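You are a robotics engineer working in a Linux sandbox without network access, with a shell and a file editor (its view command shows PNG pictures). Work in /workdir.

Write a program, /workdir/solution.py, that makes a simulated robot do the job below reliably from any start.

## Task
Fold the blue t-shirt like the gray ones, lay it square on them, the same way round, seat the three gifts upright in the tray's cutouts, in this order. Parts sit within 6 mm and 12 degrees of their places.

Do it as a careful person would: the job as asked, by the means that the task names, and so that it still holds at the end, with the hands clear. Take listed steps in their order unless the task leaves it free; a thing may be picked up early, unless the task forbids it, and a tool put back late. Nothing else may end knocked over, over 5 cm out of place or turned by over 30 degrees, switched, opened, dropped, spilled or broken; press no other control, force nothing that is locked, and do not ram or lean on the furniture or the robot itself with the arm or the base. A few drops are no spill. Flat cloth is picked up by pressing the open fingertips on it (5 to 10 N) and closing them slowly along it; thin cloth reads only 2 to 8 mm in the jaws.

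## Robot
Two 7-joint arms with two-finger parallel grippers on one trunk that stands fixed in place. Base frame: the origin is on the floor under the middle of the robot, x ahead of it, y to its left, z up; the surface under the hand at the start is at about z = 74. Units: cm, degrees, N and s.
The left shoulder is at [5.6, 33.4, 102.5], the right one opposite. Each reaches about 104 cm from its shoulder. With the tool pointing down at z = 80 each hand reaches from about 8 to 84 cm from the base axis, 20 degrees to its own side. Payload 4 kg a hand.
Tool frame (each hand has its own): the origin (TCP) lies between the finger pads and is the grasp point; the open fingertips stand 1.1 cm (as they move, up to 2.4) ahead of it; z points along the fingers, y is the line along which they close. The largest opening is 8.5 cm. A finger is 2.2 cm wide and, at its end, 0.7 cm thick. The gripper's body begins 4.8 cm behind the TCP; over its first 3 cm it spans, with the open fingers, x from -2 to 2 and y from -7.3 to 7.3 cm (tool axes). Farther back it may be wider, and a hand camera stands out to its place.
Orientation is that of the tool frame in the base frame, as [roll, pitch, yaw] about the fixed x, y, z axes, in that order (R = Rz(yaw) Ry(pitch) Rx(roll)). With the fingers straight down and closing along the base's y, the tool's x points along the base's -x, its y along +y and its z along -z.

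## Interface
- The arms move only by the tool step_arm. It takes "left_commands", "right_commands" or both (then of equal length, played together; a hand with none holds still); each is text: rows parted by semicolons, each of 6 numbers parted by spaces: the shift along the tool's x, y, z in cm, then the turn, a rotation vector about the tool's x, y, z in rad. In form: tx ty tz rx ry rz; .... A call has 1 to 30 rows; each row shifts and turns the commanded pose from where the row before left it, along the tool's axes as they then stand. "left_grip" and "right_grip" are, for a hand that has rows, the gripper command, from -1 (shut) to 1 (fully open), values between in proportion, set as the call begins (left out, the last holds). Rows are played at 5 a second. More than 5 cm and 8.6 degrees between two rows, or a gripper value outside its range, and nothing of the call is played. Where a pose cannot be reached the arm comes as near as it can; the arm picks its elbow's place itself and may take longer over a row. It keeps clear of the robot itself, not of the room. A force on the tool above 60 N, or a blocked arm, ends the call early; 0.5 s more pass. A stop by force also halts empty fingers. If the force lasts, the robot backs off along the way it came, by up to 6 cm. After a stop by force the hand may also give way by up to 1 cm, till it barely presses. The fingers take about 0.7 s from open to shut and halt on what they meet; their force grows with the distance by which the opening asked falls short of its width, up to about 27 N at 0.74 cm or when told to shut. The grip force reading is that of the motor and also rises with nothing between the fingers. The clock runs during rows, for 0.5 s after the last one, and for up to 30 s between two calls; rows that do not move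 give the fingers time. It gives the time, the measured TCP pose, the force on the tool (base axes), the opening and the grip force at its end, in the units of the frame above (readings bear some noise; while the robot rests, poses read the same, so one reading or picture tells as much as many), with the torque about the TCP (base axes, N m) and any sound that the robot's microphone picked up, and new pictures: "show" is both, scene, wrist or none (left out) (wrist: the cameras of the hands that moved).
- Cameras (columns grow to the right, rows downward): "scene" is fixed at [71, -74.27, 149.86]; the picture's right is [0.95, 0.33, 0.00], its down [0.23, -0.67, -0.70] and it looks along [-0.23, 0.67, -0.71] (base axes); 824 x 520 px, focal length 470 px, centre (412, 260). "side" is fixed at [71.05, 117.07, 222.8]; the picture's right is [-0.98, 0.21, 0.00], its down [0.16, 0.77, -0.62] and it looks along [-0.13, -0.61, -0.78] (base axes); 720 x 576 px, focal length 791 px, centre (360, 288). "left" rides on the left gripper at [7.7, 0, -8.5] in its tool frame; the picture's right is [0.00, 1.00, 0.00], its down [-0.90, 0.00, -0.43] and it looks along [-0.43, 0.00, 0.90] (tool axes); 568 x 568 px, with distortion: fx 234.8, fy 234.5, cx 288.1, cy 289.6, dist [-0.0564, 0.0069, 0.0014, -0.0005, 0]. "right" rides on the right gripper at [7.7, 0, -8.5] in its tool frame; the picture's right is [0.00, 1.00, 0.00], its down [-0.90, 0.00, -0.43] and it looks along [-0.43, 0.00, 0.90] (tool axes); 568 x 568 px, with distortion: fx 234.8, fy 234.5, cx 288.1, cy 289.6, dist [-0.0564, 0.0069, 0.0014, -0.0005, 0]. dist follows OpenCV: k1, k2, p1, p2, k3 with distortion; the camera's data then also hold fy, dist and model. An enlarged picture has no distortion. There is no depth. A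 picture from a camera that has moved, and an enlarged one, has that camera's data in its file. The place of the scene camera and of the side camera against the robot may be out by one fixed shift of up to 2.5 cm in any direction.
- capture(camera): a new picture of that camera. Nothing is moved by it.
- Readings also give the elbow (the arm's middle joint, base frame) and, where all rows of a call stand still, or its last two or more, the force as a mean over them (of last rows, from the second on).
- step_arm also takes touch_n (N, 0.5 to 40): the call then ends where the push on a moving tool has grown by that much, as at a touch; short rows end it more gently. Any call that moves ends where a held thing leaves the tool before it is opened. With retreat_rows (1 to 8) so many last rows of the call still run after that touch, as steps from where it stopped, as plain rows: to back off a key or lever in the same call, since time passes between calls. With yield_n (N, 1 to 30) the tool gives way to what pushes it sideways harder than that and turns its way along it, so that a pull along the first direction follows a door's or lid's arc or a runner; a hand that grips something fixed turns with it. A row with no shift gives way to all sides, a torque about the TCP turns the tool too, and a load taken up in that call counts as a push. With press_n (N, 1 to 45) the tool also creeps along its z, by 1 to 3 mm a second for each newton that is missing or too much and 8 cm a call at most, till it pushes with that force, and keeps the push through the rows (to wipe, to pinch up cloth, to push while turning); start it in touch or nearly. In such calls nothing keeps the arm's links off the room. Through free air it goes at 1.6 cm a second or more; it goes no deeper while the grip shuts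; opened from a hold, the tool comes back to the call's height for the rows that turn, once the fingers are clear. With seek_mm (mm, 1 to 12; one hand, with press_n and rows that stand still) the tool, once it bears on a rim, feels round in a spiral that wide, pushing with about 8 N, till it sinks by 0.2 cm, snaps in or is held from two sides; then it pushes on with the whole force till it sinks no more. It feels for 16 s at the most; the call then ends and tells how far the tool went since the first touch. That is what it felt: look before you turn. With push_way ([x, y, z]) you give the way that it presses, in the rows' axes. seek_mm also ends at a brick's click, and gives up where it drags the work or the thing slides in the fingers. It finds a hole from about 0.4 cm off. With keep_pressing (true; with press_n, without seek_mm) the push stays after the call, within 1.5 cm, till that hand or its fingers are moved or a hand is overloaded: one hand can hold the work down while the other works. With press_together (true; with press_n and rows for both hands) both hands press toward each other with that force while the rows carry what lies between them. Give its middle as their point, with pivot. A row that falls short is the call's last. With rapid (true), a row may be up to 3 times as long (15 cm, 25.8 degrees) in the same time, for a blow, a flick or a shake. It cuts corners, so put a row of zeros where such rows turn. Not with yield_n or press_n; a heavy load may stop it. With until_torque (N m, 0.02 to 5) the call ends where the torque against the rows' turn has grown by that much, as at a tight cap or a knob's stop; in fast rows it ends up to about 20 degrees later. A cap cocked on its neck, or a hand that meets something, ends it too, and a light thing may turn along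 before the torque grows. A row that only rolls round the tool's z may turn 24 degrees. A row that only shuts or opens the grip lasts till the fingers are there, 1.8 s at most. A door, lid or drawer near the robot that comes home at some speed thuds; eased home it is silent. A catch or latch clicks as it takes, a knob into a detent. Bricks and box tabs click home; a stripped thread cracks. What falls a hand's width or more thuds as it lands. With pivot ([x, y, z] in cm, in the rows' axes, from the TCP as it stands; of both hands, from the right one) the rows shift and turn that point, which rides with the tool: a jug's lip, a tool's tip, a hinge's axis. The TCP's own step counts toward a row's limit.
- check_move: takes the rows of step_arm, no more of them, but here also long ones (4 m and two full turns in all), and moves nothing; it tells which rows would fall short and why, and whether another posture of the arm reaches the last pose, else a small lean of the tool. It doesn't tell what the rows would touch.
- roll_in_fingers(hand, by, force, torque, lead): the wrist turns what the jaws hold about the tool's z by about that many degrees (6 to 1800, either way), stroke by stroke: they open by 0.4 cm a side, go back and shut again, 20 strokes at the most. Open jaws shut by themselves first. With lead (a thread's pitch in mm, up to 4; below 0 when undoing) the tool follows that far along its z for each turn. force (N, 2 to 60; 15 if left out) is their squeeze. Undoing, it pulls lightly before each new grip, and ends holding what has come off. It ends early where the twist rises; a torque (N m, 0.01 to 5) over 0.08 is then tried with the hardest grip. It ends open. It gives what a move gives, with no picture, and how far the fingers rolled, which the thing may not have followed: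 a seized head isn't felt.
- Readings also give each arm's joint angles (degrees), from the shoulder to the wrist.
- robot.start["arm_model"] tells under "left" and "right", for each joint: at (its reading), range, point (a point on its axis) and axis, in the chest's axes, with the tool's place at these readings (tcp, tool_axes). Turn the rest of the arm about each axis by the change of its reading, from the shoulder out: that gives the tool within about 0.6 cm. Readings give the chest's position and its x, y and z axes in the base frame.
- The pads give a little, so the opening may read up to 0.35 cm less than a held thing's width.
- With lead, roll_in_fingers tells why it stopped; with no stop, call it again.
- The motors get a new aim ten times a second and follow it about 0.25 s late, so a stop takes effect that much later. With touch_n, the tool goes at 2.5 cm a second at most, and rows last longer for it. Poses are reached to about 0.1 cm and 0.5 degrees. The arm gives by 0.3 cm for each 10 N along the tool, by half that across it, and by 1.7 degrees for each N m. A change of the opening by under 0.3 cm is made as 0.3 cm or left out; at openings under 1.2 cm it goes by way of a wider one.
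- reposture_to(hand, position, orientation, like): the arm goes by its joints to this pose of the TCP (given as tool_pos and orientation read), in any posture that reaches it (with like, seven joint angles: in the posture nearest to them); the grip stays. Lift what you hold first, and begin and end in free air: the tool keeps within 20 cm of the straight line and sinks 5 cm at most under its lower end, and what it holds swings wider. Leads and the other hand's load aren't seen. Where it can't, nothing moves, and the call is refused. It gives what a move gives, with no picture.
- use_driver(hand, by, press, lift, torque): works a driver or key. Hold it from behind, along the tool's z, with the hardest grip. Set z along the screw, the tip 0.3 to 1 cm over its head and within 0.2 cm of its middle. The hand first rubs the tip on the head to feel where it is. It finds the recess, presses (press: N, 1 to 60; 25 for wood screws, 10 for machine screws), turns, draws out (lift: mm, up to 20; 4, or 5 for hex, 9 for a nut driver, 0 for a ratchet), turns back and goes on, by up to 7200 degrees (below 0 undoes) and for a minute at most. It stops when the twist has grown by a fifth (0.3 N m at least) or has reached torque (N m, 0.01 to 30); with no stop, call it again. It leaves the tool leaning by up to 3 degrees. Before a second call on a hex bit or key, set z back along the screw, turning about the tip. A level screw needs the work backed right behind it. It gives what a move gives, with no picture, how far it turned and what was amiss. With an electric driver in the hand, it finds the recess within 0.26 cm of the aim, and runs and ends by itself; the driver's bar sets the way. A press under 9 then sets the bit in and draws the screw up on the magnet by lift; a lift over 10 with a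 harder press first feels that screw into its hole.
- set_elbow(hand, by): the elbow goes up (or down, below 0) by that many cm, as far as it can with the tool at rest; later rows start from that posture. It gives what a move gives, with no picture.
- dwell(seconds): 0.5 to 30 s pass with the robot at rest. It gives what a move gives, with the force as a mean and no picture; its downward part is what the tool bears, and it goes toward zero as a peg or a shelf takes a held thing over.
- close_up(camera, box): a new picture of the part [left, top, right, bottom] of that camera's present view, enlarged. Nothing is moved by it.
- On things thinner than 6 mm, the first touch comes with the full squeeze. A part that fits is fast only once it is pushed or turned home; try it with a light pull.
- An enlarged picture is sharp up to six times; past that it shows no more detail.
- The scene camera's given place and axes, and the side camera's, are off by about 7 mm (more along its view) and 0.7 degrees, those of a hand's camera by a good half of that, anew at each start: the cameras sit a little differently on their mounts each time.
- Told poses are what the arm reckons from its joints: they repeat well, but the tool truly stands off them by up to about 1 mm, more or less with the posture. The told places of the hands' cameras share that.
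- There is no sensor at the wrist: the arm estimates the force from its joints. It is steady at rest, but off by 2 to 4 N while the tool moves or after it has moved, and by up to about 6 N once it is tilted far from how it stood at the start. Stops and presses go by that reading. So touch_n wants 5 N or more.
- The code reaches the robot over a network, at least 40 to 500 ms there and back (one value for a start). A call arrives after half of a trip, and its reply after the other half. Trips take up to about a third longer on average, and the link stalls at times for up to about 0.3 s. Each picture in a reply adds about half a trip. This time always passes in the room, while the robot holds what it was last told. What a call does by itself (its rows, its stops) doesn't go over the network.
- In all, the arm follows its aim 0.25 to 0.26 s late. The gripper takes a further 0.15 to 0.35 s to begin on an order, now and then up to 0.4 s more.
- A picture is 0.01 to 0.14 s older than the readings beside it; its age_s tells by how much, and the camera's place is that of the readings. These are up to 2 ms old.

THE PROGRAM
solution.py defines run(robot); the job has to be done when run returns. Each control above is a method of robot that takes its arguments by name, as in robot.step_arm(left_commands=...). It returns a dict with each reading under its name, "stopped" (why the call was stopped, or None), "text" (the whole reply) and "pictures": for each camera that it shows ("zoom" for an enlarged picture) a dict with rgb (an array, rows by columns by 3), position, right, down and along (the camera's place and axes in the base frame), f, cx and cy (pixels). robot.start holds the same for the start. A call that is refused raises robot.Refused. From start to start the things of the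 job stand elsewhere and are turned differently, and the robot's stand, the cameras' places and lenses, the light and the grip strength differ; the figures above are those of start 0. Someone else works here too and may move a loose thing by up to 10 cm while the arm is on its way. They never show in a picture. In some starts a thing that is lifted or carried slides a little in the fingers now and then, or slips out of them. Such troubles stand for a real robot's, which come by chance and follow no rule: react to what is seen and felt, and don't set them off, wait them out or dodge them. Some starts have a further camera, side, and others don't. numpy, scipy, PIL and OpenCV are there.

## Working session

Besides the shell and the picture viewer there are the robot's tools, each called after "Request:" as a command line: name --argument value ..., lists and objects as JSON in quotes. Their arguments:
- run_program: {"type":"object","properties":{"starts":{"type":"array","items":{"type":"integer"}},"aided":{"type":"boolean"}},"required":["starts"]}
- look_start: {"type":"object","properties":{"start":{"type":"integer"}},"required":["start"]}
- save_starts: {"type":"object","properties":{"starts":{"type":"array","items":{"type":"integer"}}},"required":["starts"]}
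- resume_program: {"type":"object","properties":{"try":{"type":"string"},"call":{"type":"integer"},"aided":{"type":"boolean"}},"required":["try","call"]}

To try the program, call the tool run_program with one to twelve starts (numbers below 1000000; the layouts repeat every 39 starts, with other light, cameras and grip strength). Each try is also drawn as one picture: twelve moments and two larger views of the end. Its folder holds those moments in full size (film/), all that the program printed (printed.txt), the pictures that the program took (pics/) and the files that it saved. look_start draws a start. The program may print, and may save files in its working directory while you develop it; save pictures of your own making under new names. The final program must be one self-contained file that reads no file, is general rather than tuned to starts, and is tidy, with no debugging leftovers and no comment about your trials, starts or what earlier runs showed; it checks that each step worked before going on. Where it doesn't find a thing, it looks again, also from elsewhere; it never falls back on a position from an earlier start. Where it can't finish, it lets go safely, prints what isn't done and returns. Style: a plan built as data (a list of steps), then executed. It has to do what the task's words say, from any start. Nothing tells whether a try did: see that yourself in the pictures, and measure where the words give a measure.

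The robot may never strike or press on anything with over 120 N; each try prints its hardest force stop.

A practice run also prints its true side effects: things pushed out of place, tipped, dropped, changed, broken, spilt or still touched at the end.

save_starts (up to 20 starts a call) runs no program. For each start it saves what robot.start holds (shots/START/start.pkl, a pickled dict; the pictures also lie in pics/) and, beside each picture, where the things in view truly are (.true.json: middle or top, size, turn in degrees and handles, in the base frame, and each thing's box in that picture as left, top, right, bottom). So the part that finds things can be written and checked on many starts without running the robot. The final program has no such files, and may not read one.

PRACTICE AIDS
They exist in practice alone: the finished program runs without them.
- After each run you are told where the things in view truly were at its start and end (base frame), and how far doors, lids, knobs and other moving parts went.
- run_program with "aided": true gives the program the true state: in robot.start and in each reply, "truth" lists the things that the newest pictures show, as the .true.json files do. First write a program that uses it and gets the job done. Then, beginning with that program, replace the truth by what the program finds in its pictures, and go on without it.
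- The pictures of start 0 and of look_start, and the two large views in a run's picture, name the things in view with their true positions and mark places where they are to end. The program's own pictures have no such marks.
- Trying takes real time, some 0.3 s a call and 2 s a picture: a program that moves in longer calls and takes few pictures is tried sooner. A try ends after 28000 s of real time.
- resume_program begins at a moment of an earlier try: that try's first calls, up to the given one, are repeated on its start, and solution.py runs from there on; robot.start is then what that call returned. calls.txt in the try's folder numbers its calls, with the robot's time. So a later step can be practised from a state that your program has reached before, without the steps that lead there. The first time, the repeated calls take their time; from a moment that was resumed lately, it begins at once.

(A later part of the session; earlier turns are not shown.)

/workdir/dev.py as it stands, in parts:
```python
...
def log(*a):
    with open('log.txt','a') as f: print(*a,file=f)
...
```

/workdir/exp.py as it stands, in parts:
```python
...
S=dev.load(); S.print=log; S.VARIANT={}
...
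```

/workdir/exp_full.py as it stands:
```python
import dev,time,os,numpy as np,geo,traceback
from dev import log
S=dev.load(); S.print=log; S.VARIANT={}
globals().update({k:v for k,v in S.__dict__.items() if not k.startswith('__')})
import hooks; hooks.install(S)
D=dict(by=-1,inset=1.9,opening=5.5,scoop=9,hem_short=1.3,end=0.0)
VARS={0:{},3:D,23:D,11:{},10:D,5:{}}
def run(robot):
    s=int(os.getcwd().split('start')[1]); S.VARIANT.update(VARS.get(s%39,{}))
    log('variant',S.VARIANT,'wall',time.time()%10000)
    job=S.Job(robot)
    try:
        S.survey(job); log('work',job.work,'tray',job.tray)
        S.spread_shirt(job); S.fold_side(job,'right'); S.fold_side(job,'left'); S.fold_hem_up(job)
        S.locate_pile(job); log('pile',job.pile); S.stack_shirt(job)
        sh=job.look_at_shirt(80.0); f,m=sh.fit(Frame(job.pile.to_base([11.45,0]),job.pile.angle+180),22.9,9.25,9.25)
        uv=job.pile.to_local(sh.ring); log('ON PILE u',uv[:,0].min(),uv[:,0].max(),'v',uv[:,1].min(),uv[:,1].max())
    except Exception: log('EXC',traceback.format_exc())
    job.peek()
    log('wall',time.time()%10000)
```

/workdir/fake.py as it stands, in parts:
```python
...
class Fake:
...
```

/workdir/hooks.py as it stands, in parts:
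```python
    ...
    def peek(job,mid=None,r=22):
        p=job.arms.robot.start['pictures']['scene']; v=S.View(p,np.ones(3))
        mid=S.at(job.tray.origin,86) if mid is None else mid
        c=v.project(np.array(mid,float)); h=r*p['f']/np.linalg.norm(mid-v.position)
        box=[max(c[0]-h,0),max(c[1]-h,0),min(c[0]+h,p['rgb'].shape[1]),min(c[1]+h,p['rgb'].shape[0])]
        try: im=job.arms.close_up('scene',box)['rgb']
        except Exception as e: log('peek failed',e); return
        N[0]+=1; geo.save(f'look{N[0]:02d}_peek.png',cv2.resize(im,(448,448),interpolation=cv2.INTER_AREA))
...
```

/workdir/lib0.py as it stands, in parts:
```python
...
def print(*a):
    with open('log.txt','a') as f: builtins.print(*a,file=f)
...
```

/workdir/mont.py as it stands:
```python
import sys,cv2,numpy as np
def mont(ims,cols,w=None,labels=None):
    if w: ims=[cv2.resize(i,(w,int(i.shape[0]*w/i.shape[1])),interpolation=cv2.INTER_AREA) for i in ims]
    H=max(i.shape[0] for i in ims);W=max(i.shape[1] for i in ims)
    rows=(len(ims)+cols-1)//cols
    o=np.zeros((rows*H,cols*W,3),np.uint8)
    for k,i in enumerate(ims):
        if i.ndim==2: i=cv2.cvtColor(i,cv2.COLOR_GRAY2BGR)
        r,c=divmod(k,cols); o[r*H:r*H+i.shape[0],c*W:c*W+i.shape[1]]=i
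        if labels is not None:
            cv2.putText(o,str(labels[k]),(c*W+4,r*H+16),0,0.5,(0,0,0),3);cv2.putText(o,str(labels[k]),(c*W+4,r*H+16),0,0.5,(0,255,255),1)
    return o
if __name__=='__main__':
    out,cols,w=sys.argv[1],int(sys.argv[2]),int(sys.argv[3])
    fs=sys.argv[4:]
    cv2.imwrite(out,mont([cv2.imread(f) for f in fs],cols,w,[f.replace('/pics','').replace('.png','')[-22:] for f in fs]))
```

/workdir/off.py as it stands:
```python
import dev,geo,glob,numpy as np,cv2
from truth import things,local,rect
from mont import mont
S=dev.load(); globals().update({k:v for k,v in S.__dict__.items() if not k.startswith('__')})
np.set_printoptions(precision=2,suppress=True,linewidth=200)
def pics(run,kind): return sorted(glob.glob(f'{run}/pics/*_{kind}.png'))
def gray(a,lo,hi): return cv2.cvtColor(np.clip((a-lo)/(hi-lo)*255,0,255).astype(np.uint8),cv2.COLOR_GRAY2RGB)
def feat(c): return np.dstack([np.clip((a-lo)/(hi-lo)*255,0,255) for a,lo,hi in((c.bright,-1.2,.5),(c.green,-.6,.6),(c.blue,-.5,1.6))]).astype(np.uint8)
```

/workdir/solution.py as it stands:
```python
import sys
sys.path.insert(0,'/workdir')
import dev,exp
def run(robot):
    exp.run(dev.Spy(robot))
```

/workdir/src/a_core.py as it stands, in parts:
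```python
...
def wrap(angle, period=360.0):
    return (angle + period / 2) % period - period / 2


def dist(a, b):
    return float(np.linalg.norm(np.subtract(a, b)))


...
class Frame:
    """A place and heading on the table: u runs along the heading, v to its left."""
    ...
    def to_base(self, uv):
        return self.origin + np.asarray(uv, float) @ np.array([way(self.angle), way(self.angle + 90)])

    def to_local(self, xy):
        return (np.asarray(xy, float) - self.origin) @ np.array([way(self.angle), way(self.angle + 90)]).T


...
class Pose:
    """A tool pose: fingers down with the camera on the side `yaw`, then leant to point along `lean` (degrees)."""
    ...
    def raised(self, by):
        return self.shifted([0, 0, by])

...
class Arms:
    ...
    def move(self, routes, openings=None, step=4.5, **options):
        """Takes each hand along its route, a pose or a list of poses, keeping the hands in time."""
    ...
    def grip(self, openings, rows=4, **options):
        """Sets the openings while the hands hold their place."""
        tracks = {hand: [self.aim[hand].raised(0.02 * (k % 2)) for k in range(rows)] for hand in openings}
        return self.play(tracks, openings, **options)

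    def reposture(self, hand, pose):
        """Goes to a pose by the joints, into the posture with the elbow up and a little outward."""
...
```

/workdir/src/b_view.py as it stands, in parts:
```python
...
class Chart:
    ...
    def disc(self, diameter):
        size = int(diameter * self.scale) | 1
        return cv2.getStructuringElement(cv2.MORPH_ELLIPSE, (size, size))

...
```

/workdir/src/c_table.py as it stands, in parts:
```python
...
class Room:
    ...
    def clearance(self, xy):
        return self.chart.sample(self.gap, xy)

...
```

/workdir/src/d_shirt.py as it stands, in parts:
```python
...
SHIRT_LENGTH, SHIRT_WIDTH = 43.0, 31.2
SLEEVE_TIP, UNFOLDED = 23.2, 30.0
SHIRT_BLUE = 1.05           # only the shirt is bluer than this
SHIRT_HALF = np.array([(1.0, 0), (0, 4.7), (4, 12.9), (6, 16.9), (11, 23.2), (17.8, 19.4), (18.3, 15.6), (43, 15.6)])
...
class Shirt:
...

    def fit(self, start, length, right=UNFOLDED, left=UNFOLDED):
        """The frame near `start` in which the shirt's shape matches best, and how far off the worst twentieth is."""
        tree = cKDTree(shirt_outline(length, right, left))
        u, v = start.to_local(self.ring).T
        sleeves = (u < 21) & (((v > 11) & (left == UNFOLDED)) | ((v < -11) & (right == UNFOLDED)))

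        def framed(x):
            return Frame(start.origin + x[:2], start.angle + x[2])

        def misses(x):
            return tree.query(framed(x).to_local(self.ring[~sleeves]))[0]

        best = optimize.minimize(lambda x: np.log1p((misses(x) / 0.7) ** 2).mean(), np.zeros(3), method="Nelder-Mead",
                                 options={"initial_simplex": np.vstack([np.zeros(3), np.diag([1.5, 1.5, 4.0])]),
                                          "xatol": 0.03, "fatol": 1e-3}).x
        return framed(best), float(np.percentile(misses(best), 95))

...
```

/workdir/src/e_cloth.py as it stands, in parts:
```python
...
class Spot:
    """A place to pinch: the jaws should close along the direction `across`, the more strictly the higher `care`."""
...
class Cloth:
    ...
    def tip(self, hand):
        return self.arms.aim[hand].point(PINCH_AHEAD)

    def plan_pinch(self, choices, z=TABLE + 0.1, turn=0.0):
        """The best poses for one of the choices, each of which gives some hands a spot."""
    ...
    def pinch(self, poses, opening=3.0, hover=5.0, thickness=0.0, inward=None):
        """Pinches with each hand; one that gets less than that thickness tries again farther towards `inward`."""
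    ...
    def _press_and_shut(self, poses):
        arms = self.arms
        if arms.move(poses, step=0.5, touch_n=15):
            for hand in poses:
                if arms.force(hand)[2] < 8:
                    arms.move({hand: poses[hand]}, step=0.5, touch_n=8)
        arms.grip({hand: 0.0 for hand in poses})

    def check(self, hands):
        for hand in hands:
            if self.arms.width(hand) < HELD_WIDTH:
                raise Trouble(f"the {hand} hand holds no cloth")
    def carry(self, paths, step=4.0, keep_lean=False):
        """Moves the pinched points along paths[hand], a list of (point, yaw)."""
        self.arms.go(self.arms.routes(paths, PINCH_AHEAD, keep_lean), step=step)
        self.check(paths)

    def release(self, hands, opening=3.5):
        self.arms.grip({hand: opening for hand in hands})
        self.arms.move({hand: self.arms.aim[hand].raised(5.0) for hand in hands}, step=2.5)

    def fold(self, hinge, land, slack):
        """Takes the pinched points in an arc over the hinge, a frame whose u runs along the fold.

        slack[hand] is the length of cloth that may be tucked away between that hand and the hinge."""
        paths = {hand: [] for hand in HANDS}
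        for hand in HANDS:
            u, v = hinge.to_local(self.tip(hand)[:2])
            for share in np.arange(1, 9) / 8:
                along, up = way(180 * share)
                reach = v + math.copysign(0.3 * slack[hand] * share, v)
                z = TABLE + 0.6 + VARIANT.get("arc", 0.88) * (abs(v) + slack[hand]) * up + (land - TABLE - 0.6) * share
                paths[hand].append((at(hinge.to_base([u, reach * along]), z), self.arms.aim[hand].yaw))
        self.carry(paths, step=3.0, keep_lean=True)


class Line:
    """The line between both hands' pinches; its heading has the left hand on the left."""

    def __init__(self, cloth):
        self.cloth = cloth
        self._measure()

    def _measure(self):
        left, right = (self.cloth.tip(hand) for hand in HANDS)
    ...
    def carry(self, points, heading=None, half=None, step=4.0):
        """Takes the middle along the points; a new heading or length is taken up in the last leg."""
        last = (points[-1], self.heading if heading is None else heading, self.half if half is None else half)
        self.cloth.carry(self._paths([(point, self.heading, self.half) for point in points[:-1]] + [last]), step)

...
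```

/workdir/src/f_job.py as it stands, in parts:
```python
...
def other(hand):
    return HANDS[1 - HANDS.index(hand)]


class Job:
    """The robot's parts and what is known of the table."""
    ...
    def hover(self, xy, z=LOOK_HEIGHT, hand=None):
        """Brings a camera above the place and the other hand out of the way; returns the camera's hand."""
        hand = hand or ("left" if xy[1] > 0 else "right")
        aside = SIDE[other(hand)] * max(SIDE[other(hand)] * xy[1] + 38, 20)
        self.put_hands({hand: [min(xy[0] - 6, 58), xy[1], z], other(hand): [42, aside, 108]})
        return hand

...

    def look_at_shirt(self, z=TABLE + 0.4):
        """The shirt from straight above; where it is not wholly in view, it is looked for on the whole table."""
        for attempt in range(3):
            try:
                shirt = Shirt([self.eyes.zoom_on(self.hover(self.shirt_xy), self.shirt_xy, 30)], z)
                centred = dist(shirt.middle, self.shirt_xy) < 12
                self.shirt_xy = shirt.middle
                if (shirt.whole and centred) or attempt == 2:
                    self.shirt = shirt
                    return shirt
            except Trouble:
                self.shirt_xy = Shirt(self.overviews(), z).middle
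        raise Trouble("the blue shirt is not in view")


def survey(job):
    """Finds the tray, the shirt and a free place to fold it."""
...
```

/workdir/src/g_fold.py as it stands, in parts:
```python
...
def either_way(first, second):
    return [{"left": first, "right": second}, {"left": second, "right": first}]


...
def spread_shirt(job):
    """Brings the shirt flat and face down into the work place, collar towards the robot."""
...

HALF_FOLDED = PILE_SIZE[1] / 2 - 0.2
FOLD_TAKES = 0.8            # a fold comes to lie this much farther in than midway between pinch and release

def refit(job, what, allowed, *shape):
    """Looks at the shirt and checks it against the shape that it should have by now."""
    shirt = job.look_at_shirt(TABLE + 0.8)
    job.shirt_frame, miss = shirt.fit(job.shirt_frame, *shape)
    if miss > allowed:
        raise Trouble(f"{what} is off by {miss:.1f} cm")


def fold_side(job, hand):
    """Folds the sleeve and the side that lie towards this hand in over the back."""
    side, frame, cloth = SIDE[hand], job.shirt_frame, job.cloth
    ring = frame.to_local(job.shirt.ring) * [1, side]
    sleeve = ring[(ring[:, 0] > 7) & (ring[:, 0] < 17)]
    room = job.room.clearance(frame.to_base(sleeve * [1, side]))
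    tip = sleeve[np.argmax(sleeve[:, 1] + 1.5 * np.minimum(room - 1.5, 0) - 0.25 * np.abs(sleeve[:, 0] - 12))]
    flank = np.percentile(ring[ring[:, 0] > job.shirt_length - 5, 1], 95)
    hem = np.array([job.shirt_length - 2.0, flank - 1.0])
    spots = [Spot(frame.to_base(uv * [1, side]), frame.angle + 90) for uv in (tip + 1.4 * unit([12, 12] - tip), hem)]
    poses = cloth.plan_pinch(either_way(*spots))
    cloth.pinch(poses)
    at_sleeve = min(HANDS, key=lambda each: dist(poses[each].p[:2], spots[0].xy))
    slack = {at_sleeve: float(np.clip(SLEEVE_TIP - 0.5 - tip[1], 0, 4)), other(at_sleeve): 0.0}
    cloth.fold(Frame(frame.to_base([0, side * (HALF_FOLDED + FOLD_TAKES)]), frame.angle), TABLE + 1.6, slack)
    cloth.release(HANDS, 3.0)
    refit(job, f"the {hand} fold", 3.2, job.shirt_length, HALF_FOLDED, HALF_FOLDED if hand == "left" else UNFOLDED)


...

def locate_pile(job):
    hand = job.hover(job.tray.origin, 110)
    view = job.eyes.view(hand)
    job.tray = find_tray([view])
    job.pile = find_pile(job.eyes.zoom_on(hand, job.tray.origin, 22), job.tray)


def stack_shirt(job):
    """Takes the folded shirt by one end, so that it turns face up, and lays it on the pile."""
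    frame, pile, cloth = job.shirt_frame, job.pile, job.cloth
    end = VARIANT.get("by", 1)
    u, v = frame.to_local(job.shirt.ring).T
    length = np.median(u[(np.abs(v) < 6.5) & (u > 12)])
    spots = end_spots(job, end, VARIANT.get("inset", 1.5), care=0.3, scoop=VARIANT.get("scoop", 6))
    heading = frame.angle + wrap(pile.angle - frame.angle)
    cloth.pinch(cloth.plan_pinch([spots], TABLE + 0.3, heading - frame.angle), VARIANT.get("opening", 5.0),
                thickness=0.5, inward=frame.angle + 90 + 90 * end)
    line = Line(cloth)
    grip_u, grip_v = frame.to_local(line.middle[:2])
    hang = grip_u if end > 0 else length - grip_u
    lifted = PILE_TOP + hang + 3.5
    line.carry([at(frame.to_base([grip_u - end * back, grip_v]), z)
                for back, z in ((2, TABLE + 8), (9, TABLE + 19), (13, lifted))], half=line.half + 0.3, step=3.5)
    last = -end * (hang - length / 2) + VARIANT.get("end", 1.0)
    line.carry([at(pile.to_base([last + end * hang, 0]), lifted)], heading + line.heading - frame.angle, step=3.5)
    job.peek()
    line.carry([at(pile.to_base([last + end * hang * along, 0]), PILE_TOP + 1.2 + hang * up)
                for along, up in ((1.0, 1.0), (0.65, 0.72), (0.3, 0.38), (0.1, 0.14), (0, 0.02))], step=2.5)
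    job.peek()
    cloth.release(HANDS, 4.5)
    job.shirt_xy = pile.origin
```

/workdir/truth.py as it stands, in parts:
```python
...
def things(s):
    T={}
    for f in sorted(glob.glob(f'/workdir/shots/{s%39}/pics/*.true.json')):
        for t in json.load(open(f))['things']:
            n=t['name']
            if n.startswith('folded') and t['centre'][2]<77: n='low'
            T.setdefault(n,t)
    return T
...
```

View /workdir/v/a.png

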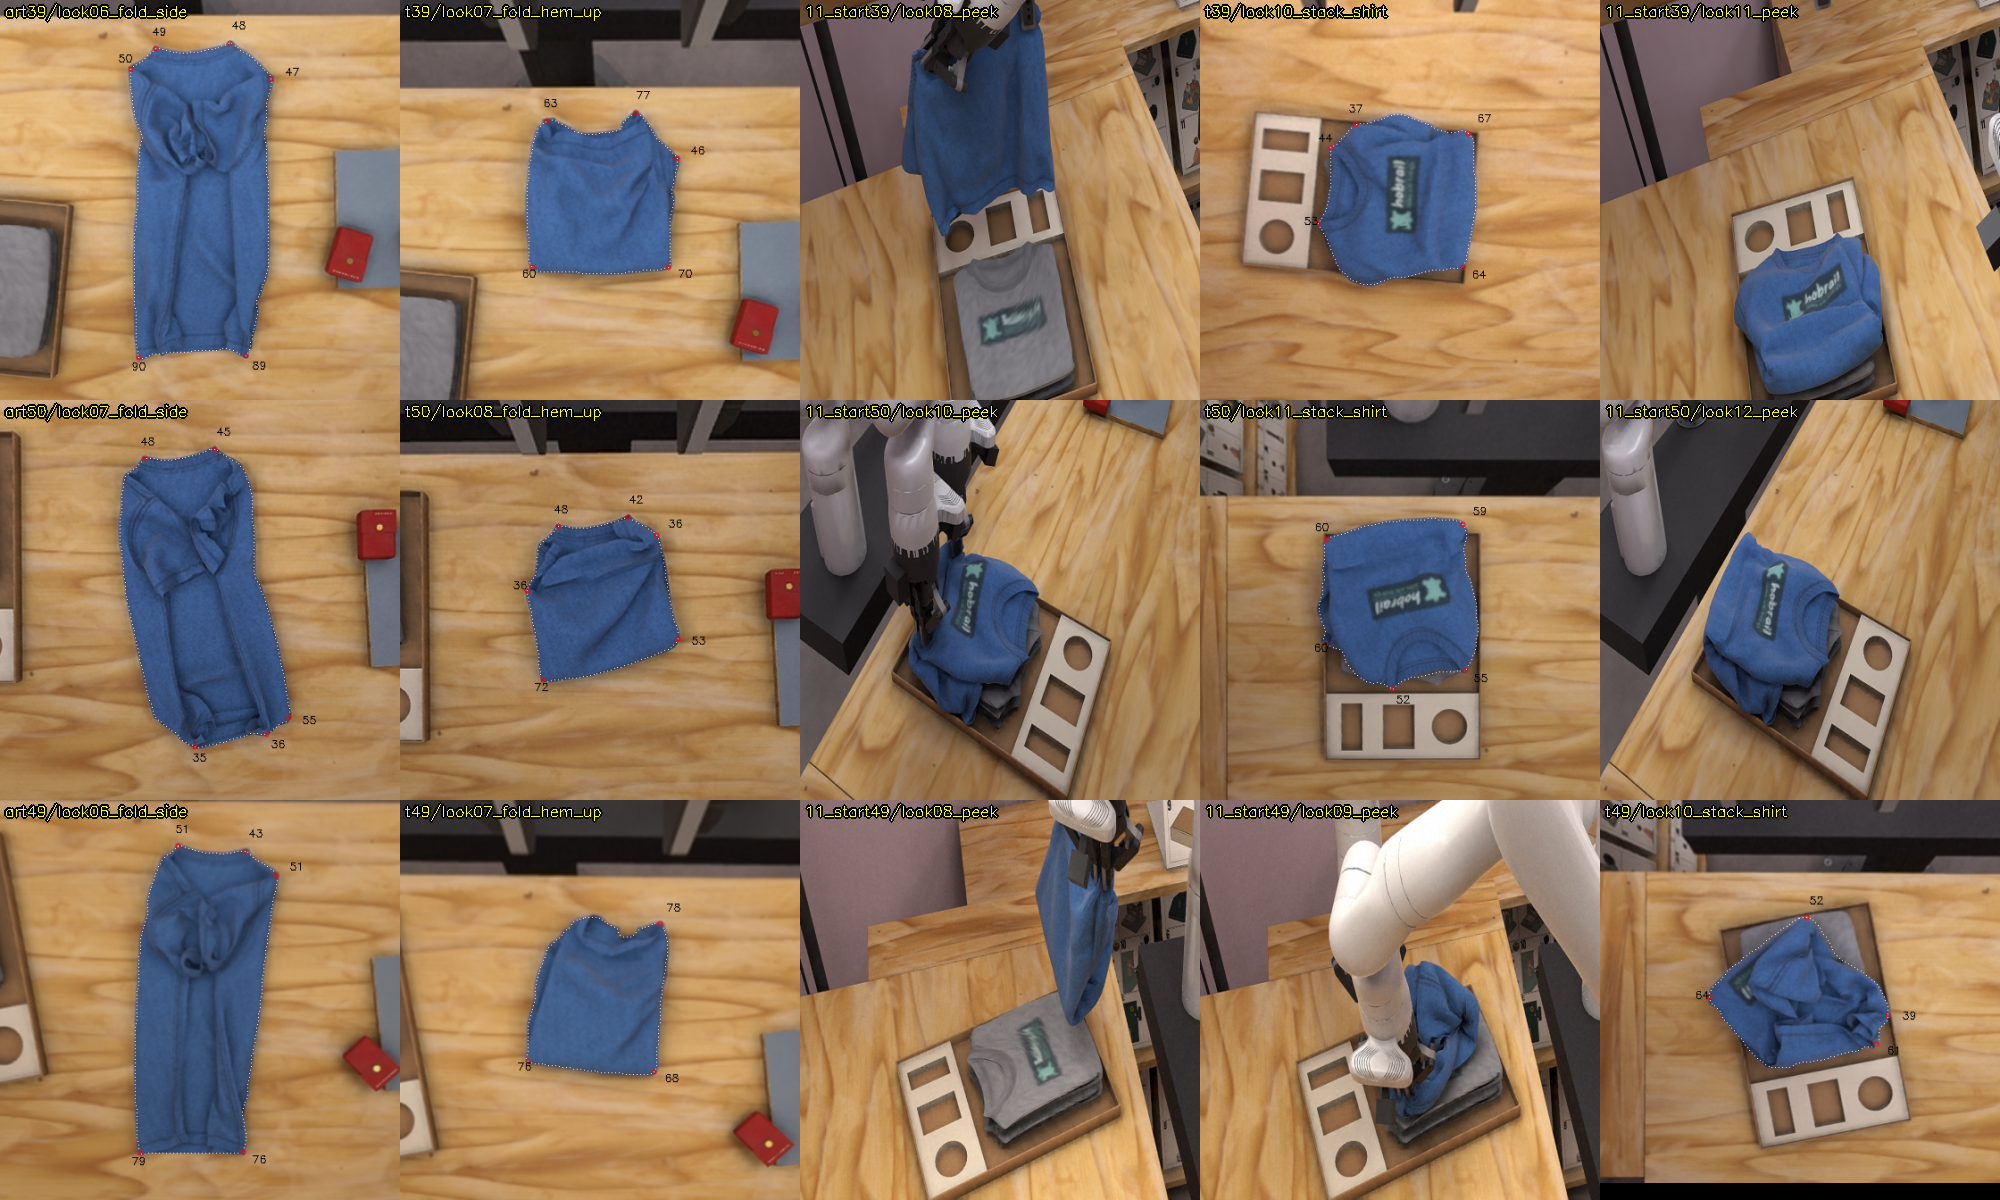

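```bash
cd /workdir; ls runs/009_start102 | head -30; grep -n "def fold_cross" -A28 runs/009_start102/solution.py | head -50; ls *.py; python3 - <<'E'
import glob,cv2
from mont import mont
ims=[];lab=[]
for s in (102,63,219,24):
    fs=sorted(f for f in glob.glob(f'runs/009_start{s}/*.png') if 'film' not in f)[-4:]
    for f in fs: ims.append(cv2.imread(f)); lab.append(f.split('start')[1])
cv2.imwrite('v/a.png',mont(ims,8,240,lab))
E
```

```text
calls.txt
film
film.png
log.txt
look01_heap.png
look02_cuffs.png
look03_flat.png
look04_side1.png
look05_side2.png
look06_cross.png
look07_piled.png
pics
printed.txt
solution.py
brief.py
dev.py
drawing.py
exp.py
exp_full.py
fake.py
geo.py
hooks.py
kin.py
lib0.py
looks.py
mont.py
off.py
solution.py
t1.py
t2.py
truth.py
```

View /workdir/v/a.png

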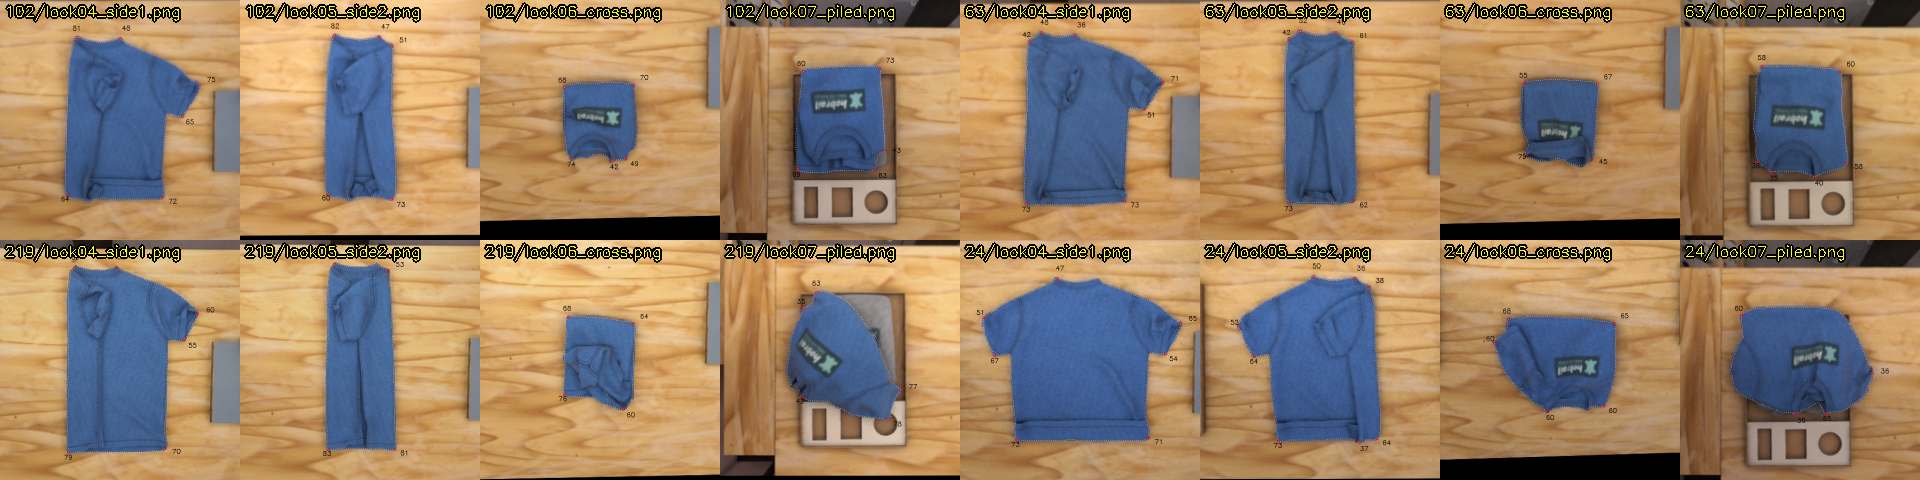

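```bash
cd /workdir; cp exp_full.py exp.py; python3 brief.py runs/011_start39 6 14 | cut -c1-220; python3 - <<'E'
def sub(path,old,new,count=1):
    t=open(path).read(); assert old in t,(path,old); open(path,'w').write(t.replace(old,new,count))
def cut(path,a,b,new):
    t=open(path).read(); i=t.index(a); j=t.index(b,i) if b else len(t); open(path,'w').write(t[:i]+new+t[j:])
cut('src/e_cloth.py','    def fold(self','class Line','''    def fold(self, hinge, height, land, sideways=0.0):
        """Takes the pinched points in an arc over the hinge, a frame whose u runs along the fold, and lets go."""
        paths = {hand: [] for hand in HANDS}
        for hand in HANDS:
            u, v = hinge.to_local(self.tip(hand)[:2])
            for share in np.arange(1, 8) / 7:
                along, up = way(180 * share)
                z = TABLE + 0.6 + height * abs(v) * up + (land[hand] - 0.6) * share
                paths[hand].append((at(hinge.to_base([u + sideways * share, v * along]), z), self.arms.aim[hand].yaw))
        self.carry(paths, step=3.0, keep_lean=True)
        self.release(HANDS)


''')
sub('src/d_shirt.py','SLEEVE_TIP, UNFOLDED = 23.2, 30.0\n','UNFOLDED = 30.0             # as a limit to the side, this folds nothing in\n')
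sub('src/d_shirt.py','def fit(self, start, length, right=UNFOLDED, left=UNFOLDED):','def fit(self, start, length, right=UNFOLDED, left=UNFOLDED, upto=np.inf):')
sub('src/d_shirt.py','''        sleeves = (u < 21) & (((v > 11) & (left == UNFOLDED)) | ((v < -11) & (right == UNFOLDED)))
''','''        sleeves = (u < 21) & (((v > 11) & (left == UNFOLDED)) | ((v < -11) & (right == UNFOLDED)))
        ring = self.ring[~sleeves & (u < upto)]
''')
sub('src/d_shirt.py','to_local(self.ring[~sleeves])','to_local(ring)')
cut('src/g_fold.py','HALF_FOLDED =','FOLD_TAKES','HALF_FOLDED = 8.1           # the flaps stay shut where they meet, and the bundle spreads a little on the pile\n')
cut('src/g_fold.py','def fold_side','def locate_pile','''def sleeve_spot(job, side):
    """The outermost point of the sleeve that leaves the fingers room, in the shirt's frame."""
    chart, frame = job.shirt.chart, job.shirt_frame
    xy = chart.xy[ndimage.binary_erosion(job.shirt.mask, chart.disc(2.6))]
    u, v = frame.to_local(xy).T
    merit = side * v - 0.25 * np.abs(u - 12.5) - 3 * np.maximum(3.4 - job.room.clearance(xy), 0)
    return xy[np.argmax(np.where((u > 7) & (u < 20), merit, -np.inf))]


def fold_side(job, hand):
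    """Folds the sleeve and the side that lie towards this hand in over the back."""
    side, frame, cloth = SIDE[hand], job.shirt_frame, job.cloth
    u, v = frame.to_local(job.shirt.ring).T
    flank = np.percentile(side * v[u > job.shirt_length - 5], 95)
    end = u[np.abs(side * v - flank + 2.0) < 0.7].max()
    sleeve, hem = sleeve_spot(job, side), frame.to_base([end - 2.0, side * (flank - 1.0)])
    poses = cloth.plan_pinch(either_way(*(Spot(xy, frame.angle + 90, care=0.8) for xy in (sleeve, hem))))
    cloth.pinch(poses)
    at_sleeve = min(HANDS, key=lambda each: dist(poses[each].p[:2], sleeve))
    cloth.fold(Frame(frame.to_base([0, side * (HALF_FOLDED + FOLD_TAKES)]), frame.angle), VARIANT.get("side_arc", 0.62),
               {at_sleeve: 2.4 if hand == "left" else 1.6, other(at_sleeve): 1.6})
    refit(job, f"the {hand} fold", 3.2, job.shirt_length, HALF_FOLDED, HALF_FOLDED if hand == "left" else UNFOLDED)


def end_spots(job, inset, **style):
    """A spot for each hand near the corners of the folded shirt's far end."""
    frame = job.shirt_frame
    u, v = frame.to_local(job.shirt.ring).T
    edges = dict(zip(("right", "left"), np.percentile(v[u > u.max() - 6], [6, 94])))
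    spots = {}
    for hand in HANDS:
        across = edges[hand] - SIDE[hand] * 2.1
        end = u[np.abs(v - across) < 0.7].max()
        spots[hand] = Spot(frame.to_base([end - inset, across]), frame.angle + 180, care=0.8, **style)
    return spots


def fold_hem_up(job):
    """Folds the lower part up over the back, to the length of the gray shirts."""
    frame = job.shirt_frame = job.shirt.fit(job.shirt_frame, job.shirt_length, HALF_FOLDED, HALF_FOLDED, upto=26)[0]
    cloth, length = job.cloth, PILE_SIZE[0]
    spots = end_spots(job, 1.4, scoop=4)
    cloth.pinch(cloth.plan_pinch([spots]), 4.0, thickness=0.2, inward=frame.angle + 180)
    astray = np.mean([frame.to_local(spot.xy)[1] for spot in spots.values()])
    cloth.fold(Frame(frame.to_base([length + 0.3, 0]), frame.angle + 90), VARIANT.get("cross_arc", 0.72),
               dict.fromkeys(HANDS, 2.8), -astray)
    refit(job, "the cross fold", 3.2, length, HALF_FOLDED + 0.5, HALF_FOLDED + 0.5)


''')
cut('src/g_fold.py','def stack_shirt',None,'''def stack_shirt(job):
    """Takes the folded shirt by its fold, so that it turns face up, and lays it on the pile, collar first."""
    frame, pile, cloth = job.shirt_frame, job.pile, job.cloth
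    turn = wrap(pile.angle - frame.angle)
    cloth.pinch(cloth.plan_pinch([end_spots(job, 1.5, scoop=6)], TABLE + 0.3, turn), 5.0,
                thickness=0.5, inward=frame.angle + 180)
    held = {hand: frame.to_local(cloth.tip(hand)[:2]) + [0, 0.2 * SIDE[hand]] for hand in HANDS}
    yaws = {hand: job.arms.aim[hand].yaw for hand in HANDS}
    clear = PILE_TOP + 4.0
    cloth.carry({hand: [(at(frame.to_base([u * along, v]), z + u * up), yaws[hand])
                        for along, up, z in ((0.9, 0.3, TABLE + 1), (0.55, 0.8, TABLE + 2), (0.4, 1, clear))]
                 for hand, (u, v) in held.items()}, step=3.5)
    collar, drag = PILE_SIZE[0] / 2 + VARIANT.get("end", 1.3), VARIANT.get("drag", 2.0)
    Line(cloth).carry([at(pile.to_base([collar + drag, 0]), clear + np.mean([u for u, _ in held.values()]))],
                      frame.angle + turn, step=3.5)
    job.peek()
    cloth.carry({hand: [(at(pile.to_base([collar + drag * up - u * along, v]), PILE_TOP + 1.6 + u * up), yaws[hand] + turn)
                        for along, up in ((0, 1), (0.35, 0.72), (0.7, 0.36), (0.9, 0.12), (1, 0))]
                 for hand, (u, v) in held.items()}, step=2.5)
    cloth.release(HANDS, 5.0)
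    job.shirt_xy = pile.origin
''')
E
cat > t3.py <<'E'
from off import *
from fake import Fake
S.VARIANT={}
job=Job(Fake(3)); job.arms.reposture('left',Pose([49,14,116])); job.arms.reposture('right',Pose([42,-24,108]))
for y in (-8,0,14,25):
  for side in (-1,1):
    fr=Frame(np.array([33.,y]),0)
    ps=job.cloth.plan_pinch(either_way(*(Spot(fr.to_base(uv),90,care=.8) for uv in([12,side*20],[41,side*14.5]))))
    print(y,side,{h:(p.p.round(0).tolist(),round(p.yaw),p.lean.round(0).tolist()) for h,p in ps.items()})
  for u in(41.6,21.4):
    ps=job.cloth.plan_pinch([{h:Spot(fr.to_base([u,SIDE[h]*6]),180,care=.8,scoop=5) for h in HANDS}])
    print(y,u,{h:(p.p.round(0).tolist(),round(p.yaw),p.lean.round(0).tolist()) for h,p in ps.items()})
E
python3 t3.py
```

```text
#6  3s sim 4.6  l[45.9,5.5,116.1]F[1,0,0]w8.52/0.1 r[42.0,-32.5,108.0]F[1,2,-1]w8.52/0.0
#7 close 2s {'camera': 'left', 'box': [72, 0, 504
   LOOK 1 heap area 300 print 0 whole True hems 0 [52.5  5.9]
   >> shake_out
#8  8s sim 4.6  l[46.3,14.4,78.6]F[0,1,0]w3.0/0.1 r[57.5,-3.7,78.5]F[-1,0,-1]w3.04/0.1
#9  19s sim 1.7  l[46.3,14.4,76.7]F[1,0,2]w3.04/0.3 r[57.5,-3.7,76.6]F[-1,0,4]w3.08/0.0
#10  89s sim 6.5  l[46.3,14.4,76.7]F[1,0,2]w0.4/3.7 r[57.5,-3.7,76.7]F[-1,1,4]w0.4/20.6
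#11  40s sim 3.1  l[46.7,14.7,114.5]F[1,0,-2]w0.36/3.7 r[57.6,-3.8,114.2]F[-1,0,-2]w0.4/20.5
#12  32s sim 2.6  l[35.4,20.2,122.6]F[1,-1,-1]w0.36/4.0 r[37.2,-1.1,122.3]F[0,0,0]w0.4/20.7
#13  86s sim 6.9  l[34.1,34.6,122.4]F[2,-3,-2]w0.36/3.8 r[38.6,-15.3,122.2]F[-1,4,-1]w0.4/21.0
#14  24s sim 1.6  l[34.1,35.6,122.4]F[2,-1,0]w0.0/1.8 r[38.7,-16.3,122.2]F[-1,2,0]w0.4/20.3 ! stopped in row 2 (left hand): the held thing left the tool; the commanded pose is now the measured one
   spreading the shirt: the left hand holds no cloth
   >> put_shirt_down
-8 -1 {'left': ([73.0, -22.0, 77.0], -15, [35.0, -9.0]), 'right': ([45.0, -28.0, 76.0], 0, [0.0, 0.0])}
-8 1 {'left': ([45.0, 12.0, 76.0], 0, [0.0, 0.0]), 'right': ([73.0, 6.0, 77.0], 0, [18.0, 0.0])}
-8 41.6 {'left': ([74.0, -1.0, 77.0], -75, [5.0, -36.0]), 'right': ([75.0, -15.0, 77.0], 75, [-0.0, 19.0])}
-8 21.4 {'left': ([55.0, -2.0, 77.0], -90, [-5.0, -12.0]), 'right': ([55.0, -14.0, 77.0], -90, [-5.0, 10.0])}
0 -1 {'left': ([73.0, -14.0, 77.0], 0, [30.0, 0.0]), 'right': ([45.0, -20.0, 77.0], 0, [12.0, -0.0])}
0 1 {'left': ([45.0, 20.0, 77.0], 0, [12.0, 0.0]), 'right': ([73.0, 14.0, 77.0], 0, [30.0, -0.0])}
0 41.6 {'left': ([75.0, 7.0, 77.0], -75, [2.0, -24.0]), 'right': ([74.0, -7.0, 77.0], 75, [3.0, 30.0])}
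0 21.4 {'left': ([55.0, 6.0, 76.0], 90, [-5.0, 0.0]), 'right': ([55.0, -6.0, 77.0], -90, [-5.0, 10.0])}
14 -1 {'left': ([74.0, -0.0, 77.0], 0, [12.0, 0.0]), 'right': ([45.0, -6.0, 76.0], 0, [0.0, 0.0])}
14 1 {'left': ([45.0, 34.0, 76.0], 0, [0.0, 0.0]), 'right': ([73.0, 28.0, 77.0], 30, [36.0, 21.0])}
14 41.6 {'left': ([75.0, 21.0, 77.0], -75, [-2.0, -13.0]), 'right': ([74.0, 7.0, 77.0], 75, [5.0, 36.0])}
14 21.4 {'left': ([55.0, 20.0, 77.0], 90, [-5.0, -10.0]), 'right': ([55.0, 8.0, 77.0], 90, [-5.0, 12.0])}
25 -1 {'left': ([74.0, 10.0, 77.0], 0, [6.0, 0.0]), 'right': ([45.0, 5.0, 76.0], 0, [0.0, 0.0])}
25 1 {'left': ([74.0, 40.0, 77.0], 0, [12.0, -0.0]), 'right': ([44.0, 44.0, 77.0], 60, [21.0, 36.0])}
25 41.6 {'left': ([75.0, 31.0, 77.0], 105, [-2.0, -11.0]), 'right': ([74.0, 18.0, 77.0], 60, [14.0, 33.0])}
25 21.4 {'left': ([55.0, 31.0, 77.0], 90, [-5.0, -10.0]), 'right': ([55.0, 19.0, 77.0], 90, [-5.0, 12.0])}
```

```bash
cd /workdir; python3 - <<'E'
def sub(path,old,new,count=1):
    t=open(path).read(); assert old in t,(path,old); open(path,'w').write(t.replace(old,new,count))
def cut(path,a,b,new):
    t=open(path).read(); i=t.index(a); j=t.index(b,i) if b else len(t); open(path,'w').write(t[:i]+new+t[j:])
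cut('src/e_cloth.py','    def fold(self','class Line','''    def fold(self, goals, height):
        """Takes each pinched point in an arc to goals[hand], and lets go."""
        paths = {}
        for hand, goal in goals.items():
            start = at(self.tip(hand)[:2], TABLE + 0.6)
            rise = height * dist(start[:2], goal[:2]) / 2
            paths[hand] = [(start + (goal - start) * (1 - way(angle)[0]) / 2 + [0, 0, rise * way(angle)[1]],
                            self.arms.aim[hand].yaw) for angle in np.linspace(0, 180, 8)[1:]]
        self.carry(paths, step=3.0, keep_lean=True)
        self.release(goals)


''')
sub('src/e_cloth.py','''        arms.grip({hand: 0.0 for hand in poses})
''','''        arms.grip({hand: 0.0 for hand in poses})
        weak = [hand for hand in poses if arms.reading[hand + "_gripper_force"] < 14]
        if weak:
            arms.move({hand: arms.aim[hand].raised(0.6) for hand in weak}, {hand: 0.0 for hand in weak}, step=0.2)
''')
cut('src/g_fold.py','def fold_side','def end_spots','''def hem_spot(job, side):
    """A point just inside the hem's corner."""
    uv = job.shirt_frame.to_local(job.shirt.ring) * [1, side]
    corner = uv[np.argmax(uv.sum(1))]
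    return job.shirt_frame.to_base((corner - [1.6, 0.7]) * [1, side])


def fold_side(job, hand):
    """Folds the sleeve and the side that lie towards this hand in over the back."""
    side, frame, cloth = SIDE[hand], job.shirt_frame, job.cloth
    sleeve, hem = Spot(sleeve_spot(job, side), frame.angle + 90, 0.8), Spot(hem_spot(job, side), frame.angle + 90, 0.2)
    sleeve_goal, hem_goal = (
        at(frame.to_base(frame.to_local(spot.xy) * [1, -1] + [0, 2 * side * (HALF_FOLDED + FOLD_TAKES)]), TABLE + z)
        for spot, z in ((sleeve, 2.4 if hand == "left" else 1.6), (hem, 1.6)))
    if VARIANT.get("single"):
        cloth.pinch(cloth.plan_pinch([{hand: sleeve}]))
        cloth.fold({hand: sleeve_goal}, 0.62)
        job.look_at_shirt(TABLE + 0.8, hand)
        cloth.pinch(cloth.plan_pinch([{hand: Spot(hem_spot(job, side), frame.angle + 90, 0.2)}]))
        cloth.fold({hand: hem_goal}, 0.62)
    else:
        poses = cloth.plan_pinch(either_way(sleeve, hem))
        cloth.pinch(poses)
        at_sleeve = min(HANDS, key=lambda each: dist(poses[each].p[:2], sleeve.xy))
        cloth.fold({at_sleeve: sleeve_goal, other(at_sleeve): hem_goal}, 0.62)
    refit(job, f"the {hand} fold", 3.6, job.shirt_length, HALF_FOLDED, HALF_FOLDED if hand == "left" else UNFOLDED)


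''')
sub('src/g_fold.py','frame.angle + 180, care=0.8, **style)','frame.angle + 180, care=0.35, **style)')
cut('src/g_fold.py','    spots = end_spots(job, 1.4, scoop=4)','    refit(job, "the cross','''    cloth.pinch(cloth.plan_pinch([end_spots(job, 1.4)]), 4.0, thickness=0.2, inward=frame.angle + 180)
    held = {hand: frame.to_local(cloth.tip(hand)[:2]) for hand in HANDS}
    astray = np.mean([v for _, v in held.values()])
    cloth.fold({hand: at(frame.to_base([2 * (length + 0.3) - u, v - astray]), TABLE + 2.8)
                for hand, (u, v) in held.items()}, VARIANT.get("cross_arc", 0.72))
''')
sub('src/f_job.py','def look_at_shirt(self, z=TABLE + 0.4):','def look_at_shirt(self, z=TABLE + 0.4, hand=None):')
sub('src/f_job.py','self.hover(self.shirt_xy), self.shirt_xy, 30)','self.hover(self.shirt_xy, hand=hand), self.shirt_xy, 30)')
sub('src/g_fold.py','''    if VARIANT.get("single"):
''','''    if VARIANT.get("single"):
        job.hover(job.shirt_xy, hand=hand)
''')
sub('exp.py',"D=dict(by=-1,inset=1.9,opening=5.5,scoop=9,hem_short=1.3,end=0.0)\nVARS={0:{},3:D,23:D,11:{},10:D,5:{}}","D=dict(single=1)\nVARS={0:{},3:D,23:D,8:D,5:{},2:{}}")
E
cat > t3.py <<'E'
from off import *
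from fake import Fake
import exp
r='runs/011_start39'; z=pics(r,'zoom')
import re
txt=open(r+'/log.txt').read(); L={int(m[2]):f'{r}/pics/{m[1]}' for m in re.finditer(r"pic (\S+)\nLOOK (\d+)",txt)}
for single in (0,1):
    S.VARIANT={'single':single}; S.Job.peek=lambda j:None
    job=Job(Fake(0,[L[4],L[5],L[6],L[7]] if not single else [L[4],L[4],L[5],L[5],L[6],L[7]],{h:pics(r,h)[1] for h in HANDS})); survey(job); job.shirt_xy=np.array([53,11.])
    spread_shirt(job); fold_side(job,'right'); fold_side(job,'left'); fold_hem_up(job); job.pile=Frame(np.array([64.,-20]),-96); stack_shirt(job); print('ok',job.arms.robot.rows,{h:job.cloth.tip(h) for h in HANDS})
E
python3 t3.py; python3 - <<'E'
from truth import things
print([(s,things(s)['gift tray']['centre'][1],things(s)['blue t-shirt']['centre'][1]) for s in (2,4,5,6,8,9,12,14)])
E
```

```text
ok 292 {'left': array([ 71.94, -12.8 ,  85.22]), 'right': array([ 55.86, -12.69,  85.22])}
ok 383 {'left': array([ 71.94, -12.8 ,  85.22]), 'right': array([ 55.86, -12.69,  85.22])}
[(2, -37.2, 5.9), (4, -16.8, 15.9), (5, -24.1, 10.9), (6, -27.7, 5.9), (8, -18.3, 15.9), (9, -24.3, -53.4), (12, -18.6, 20.9), (14, -23.4, 9.1)]
```

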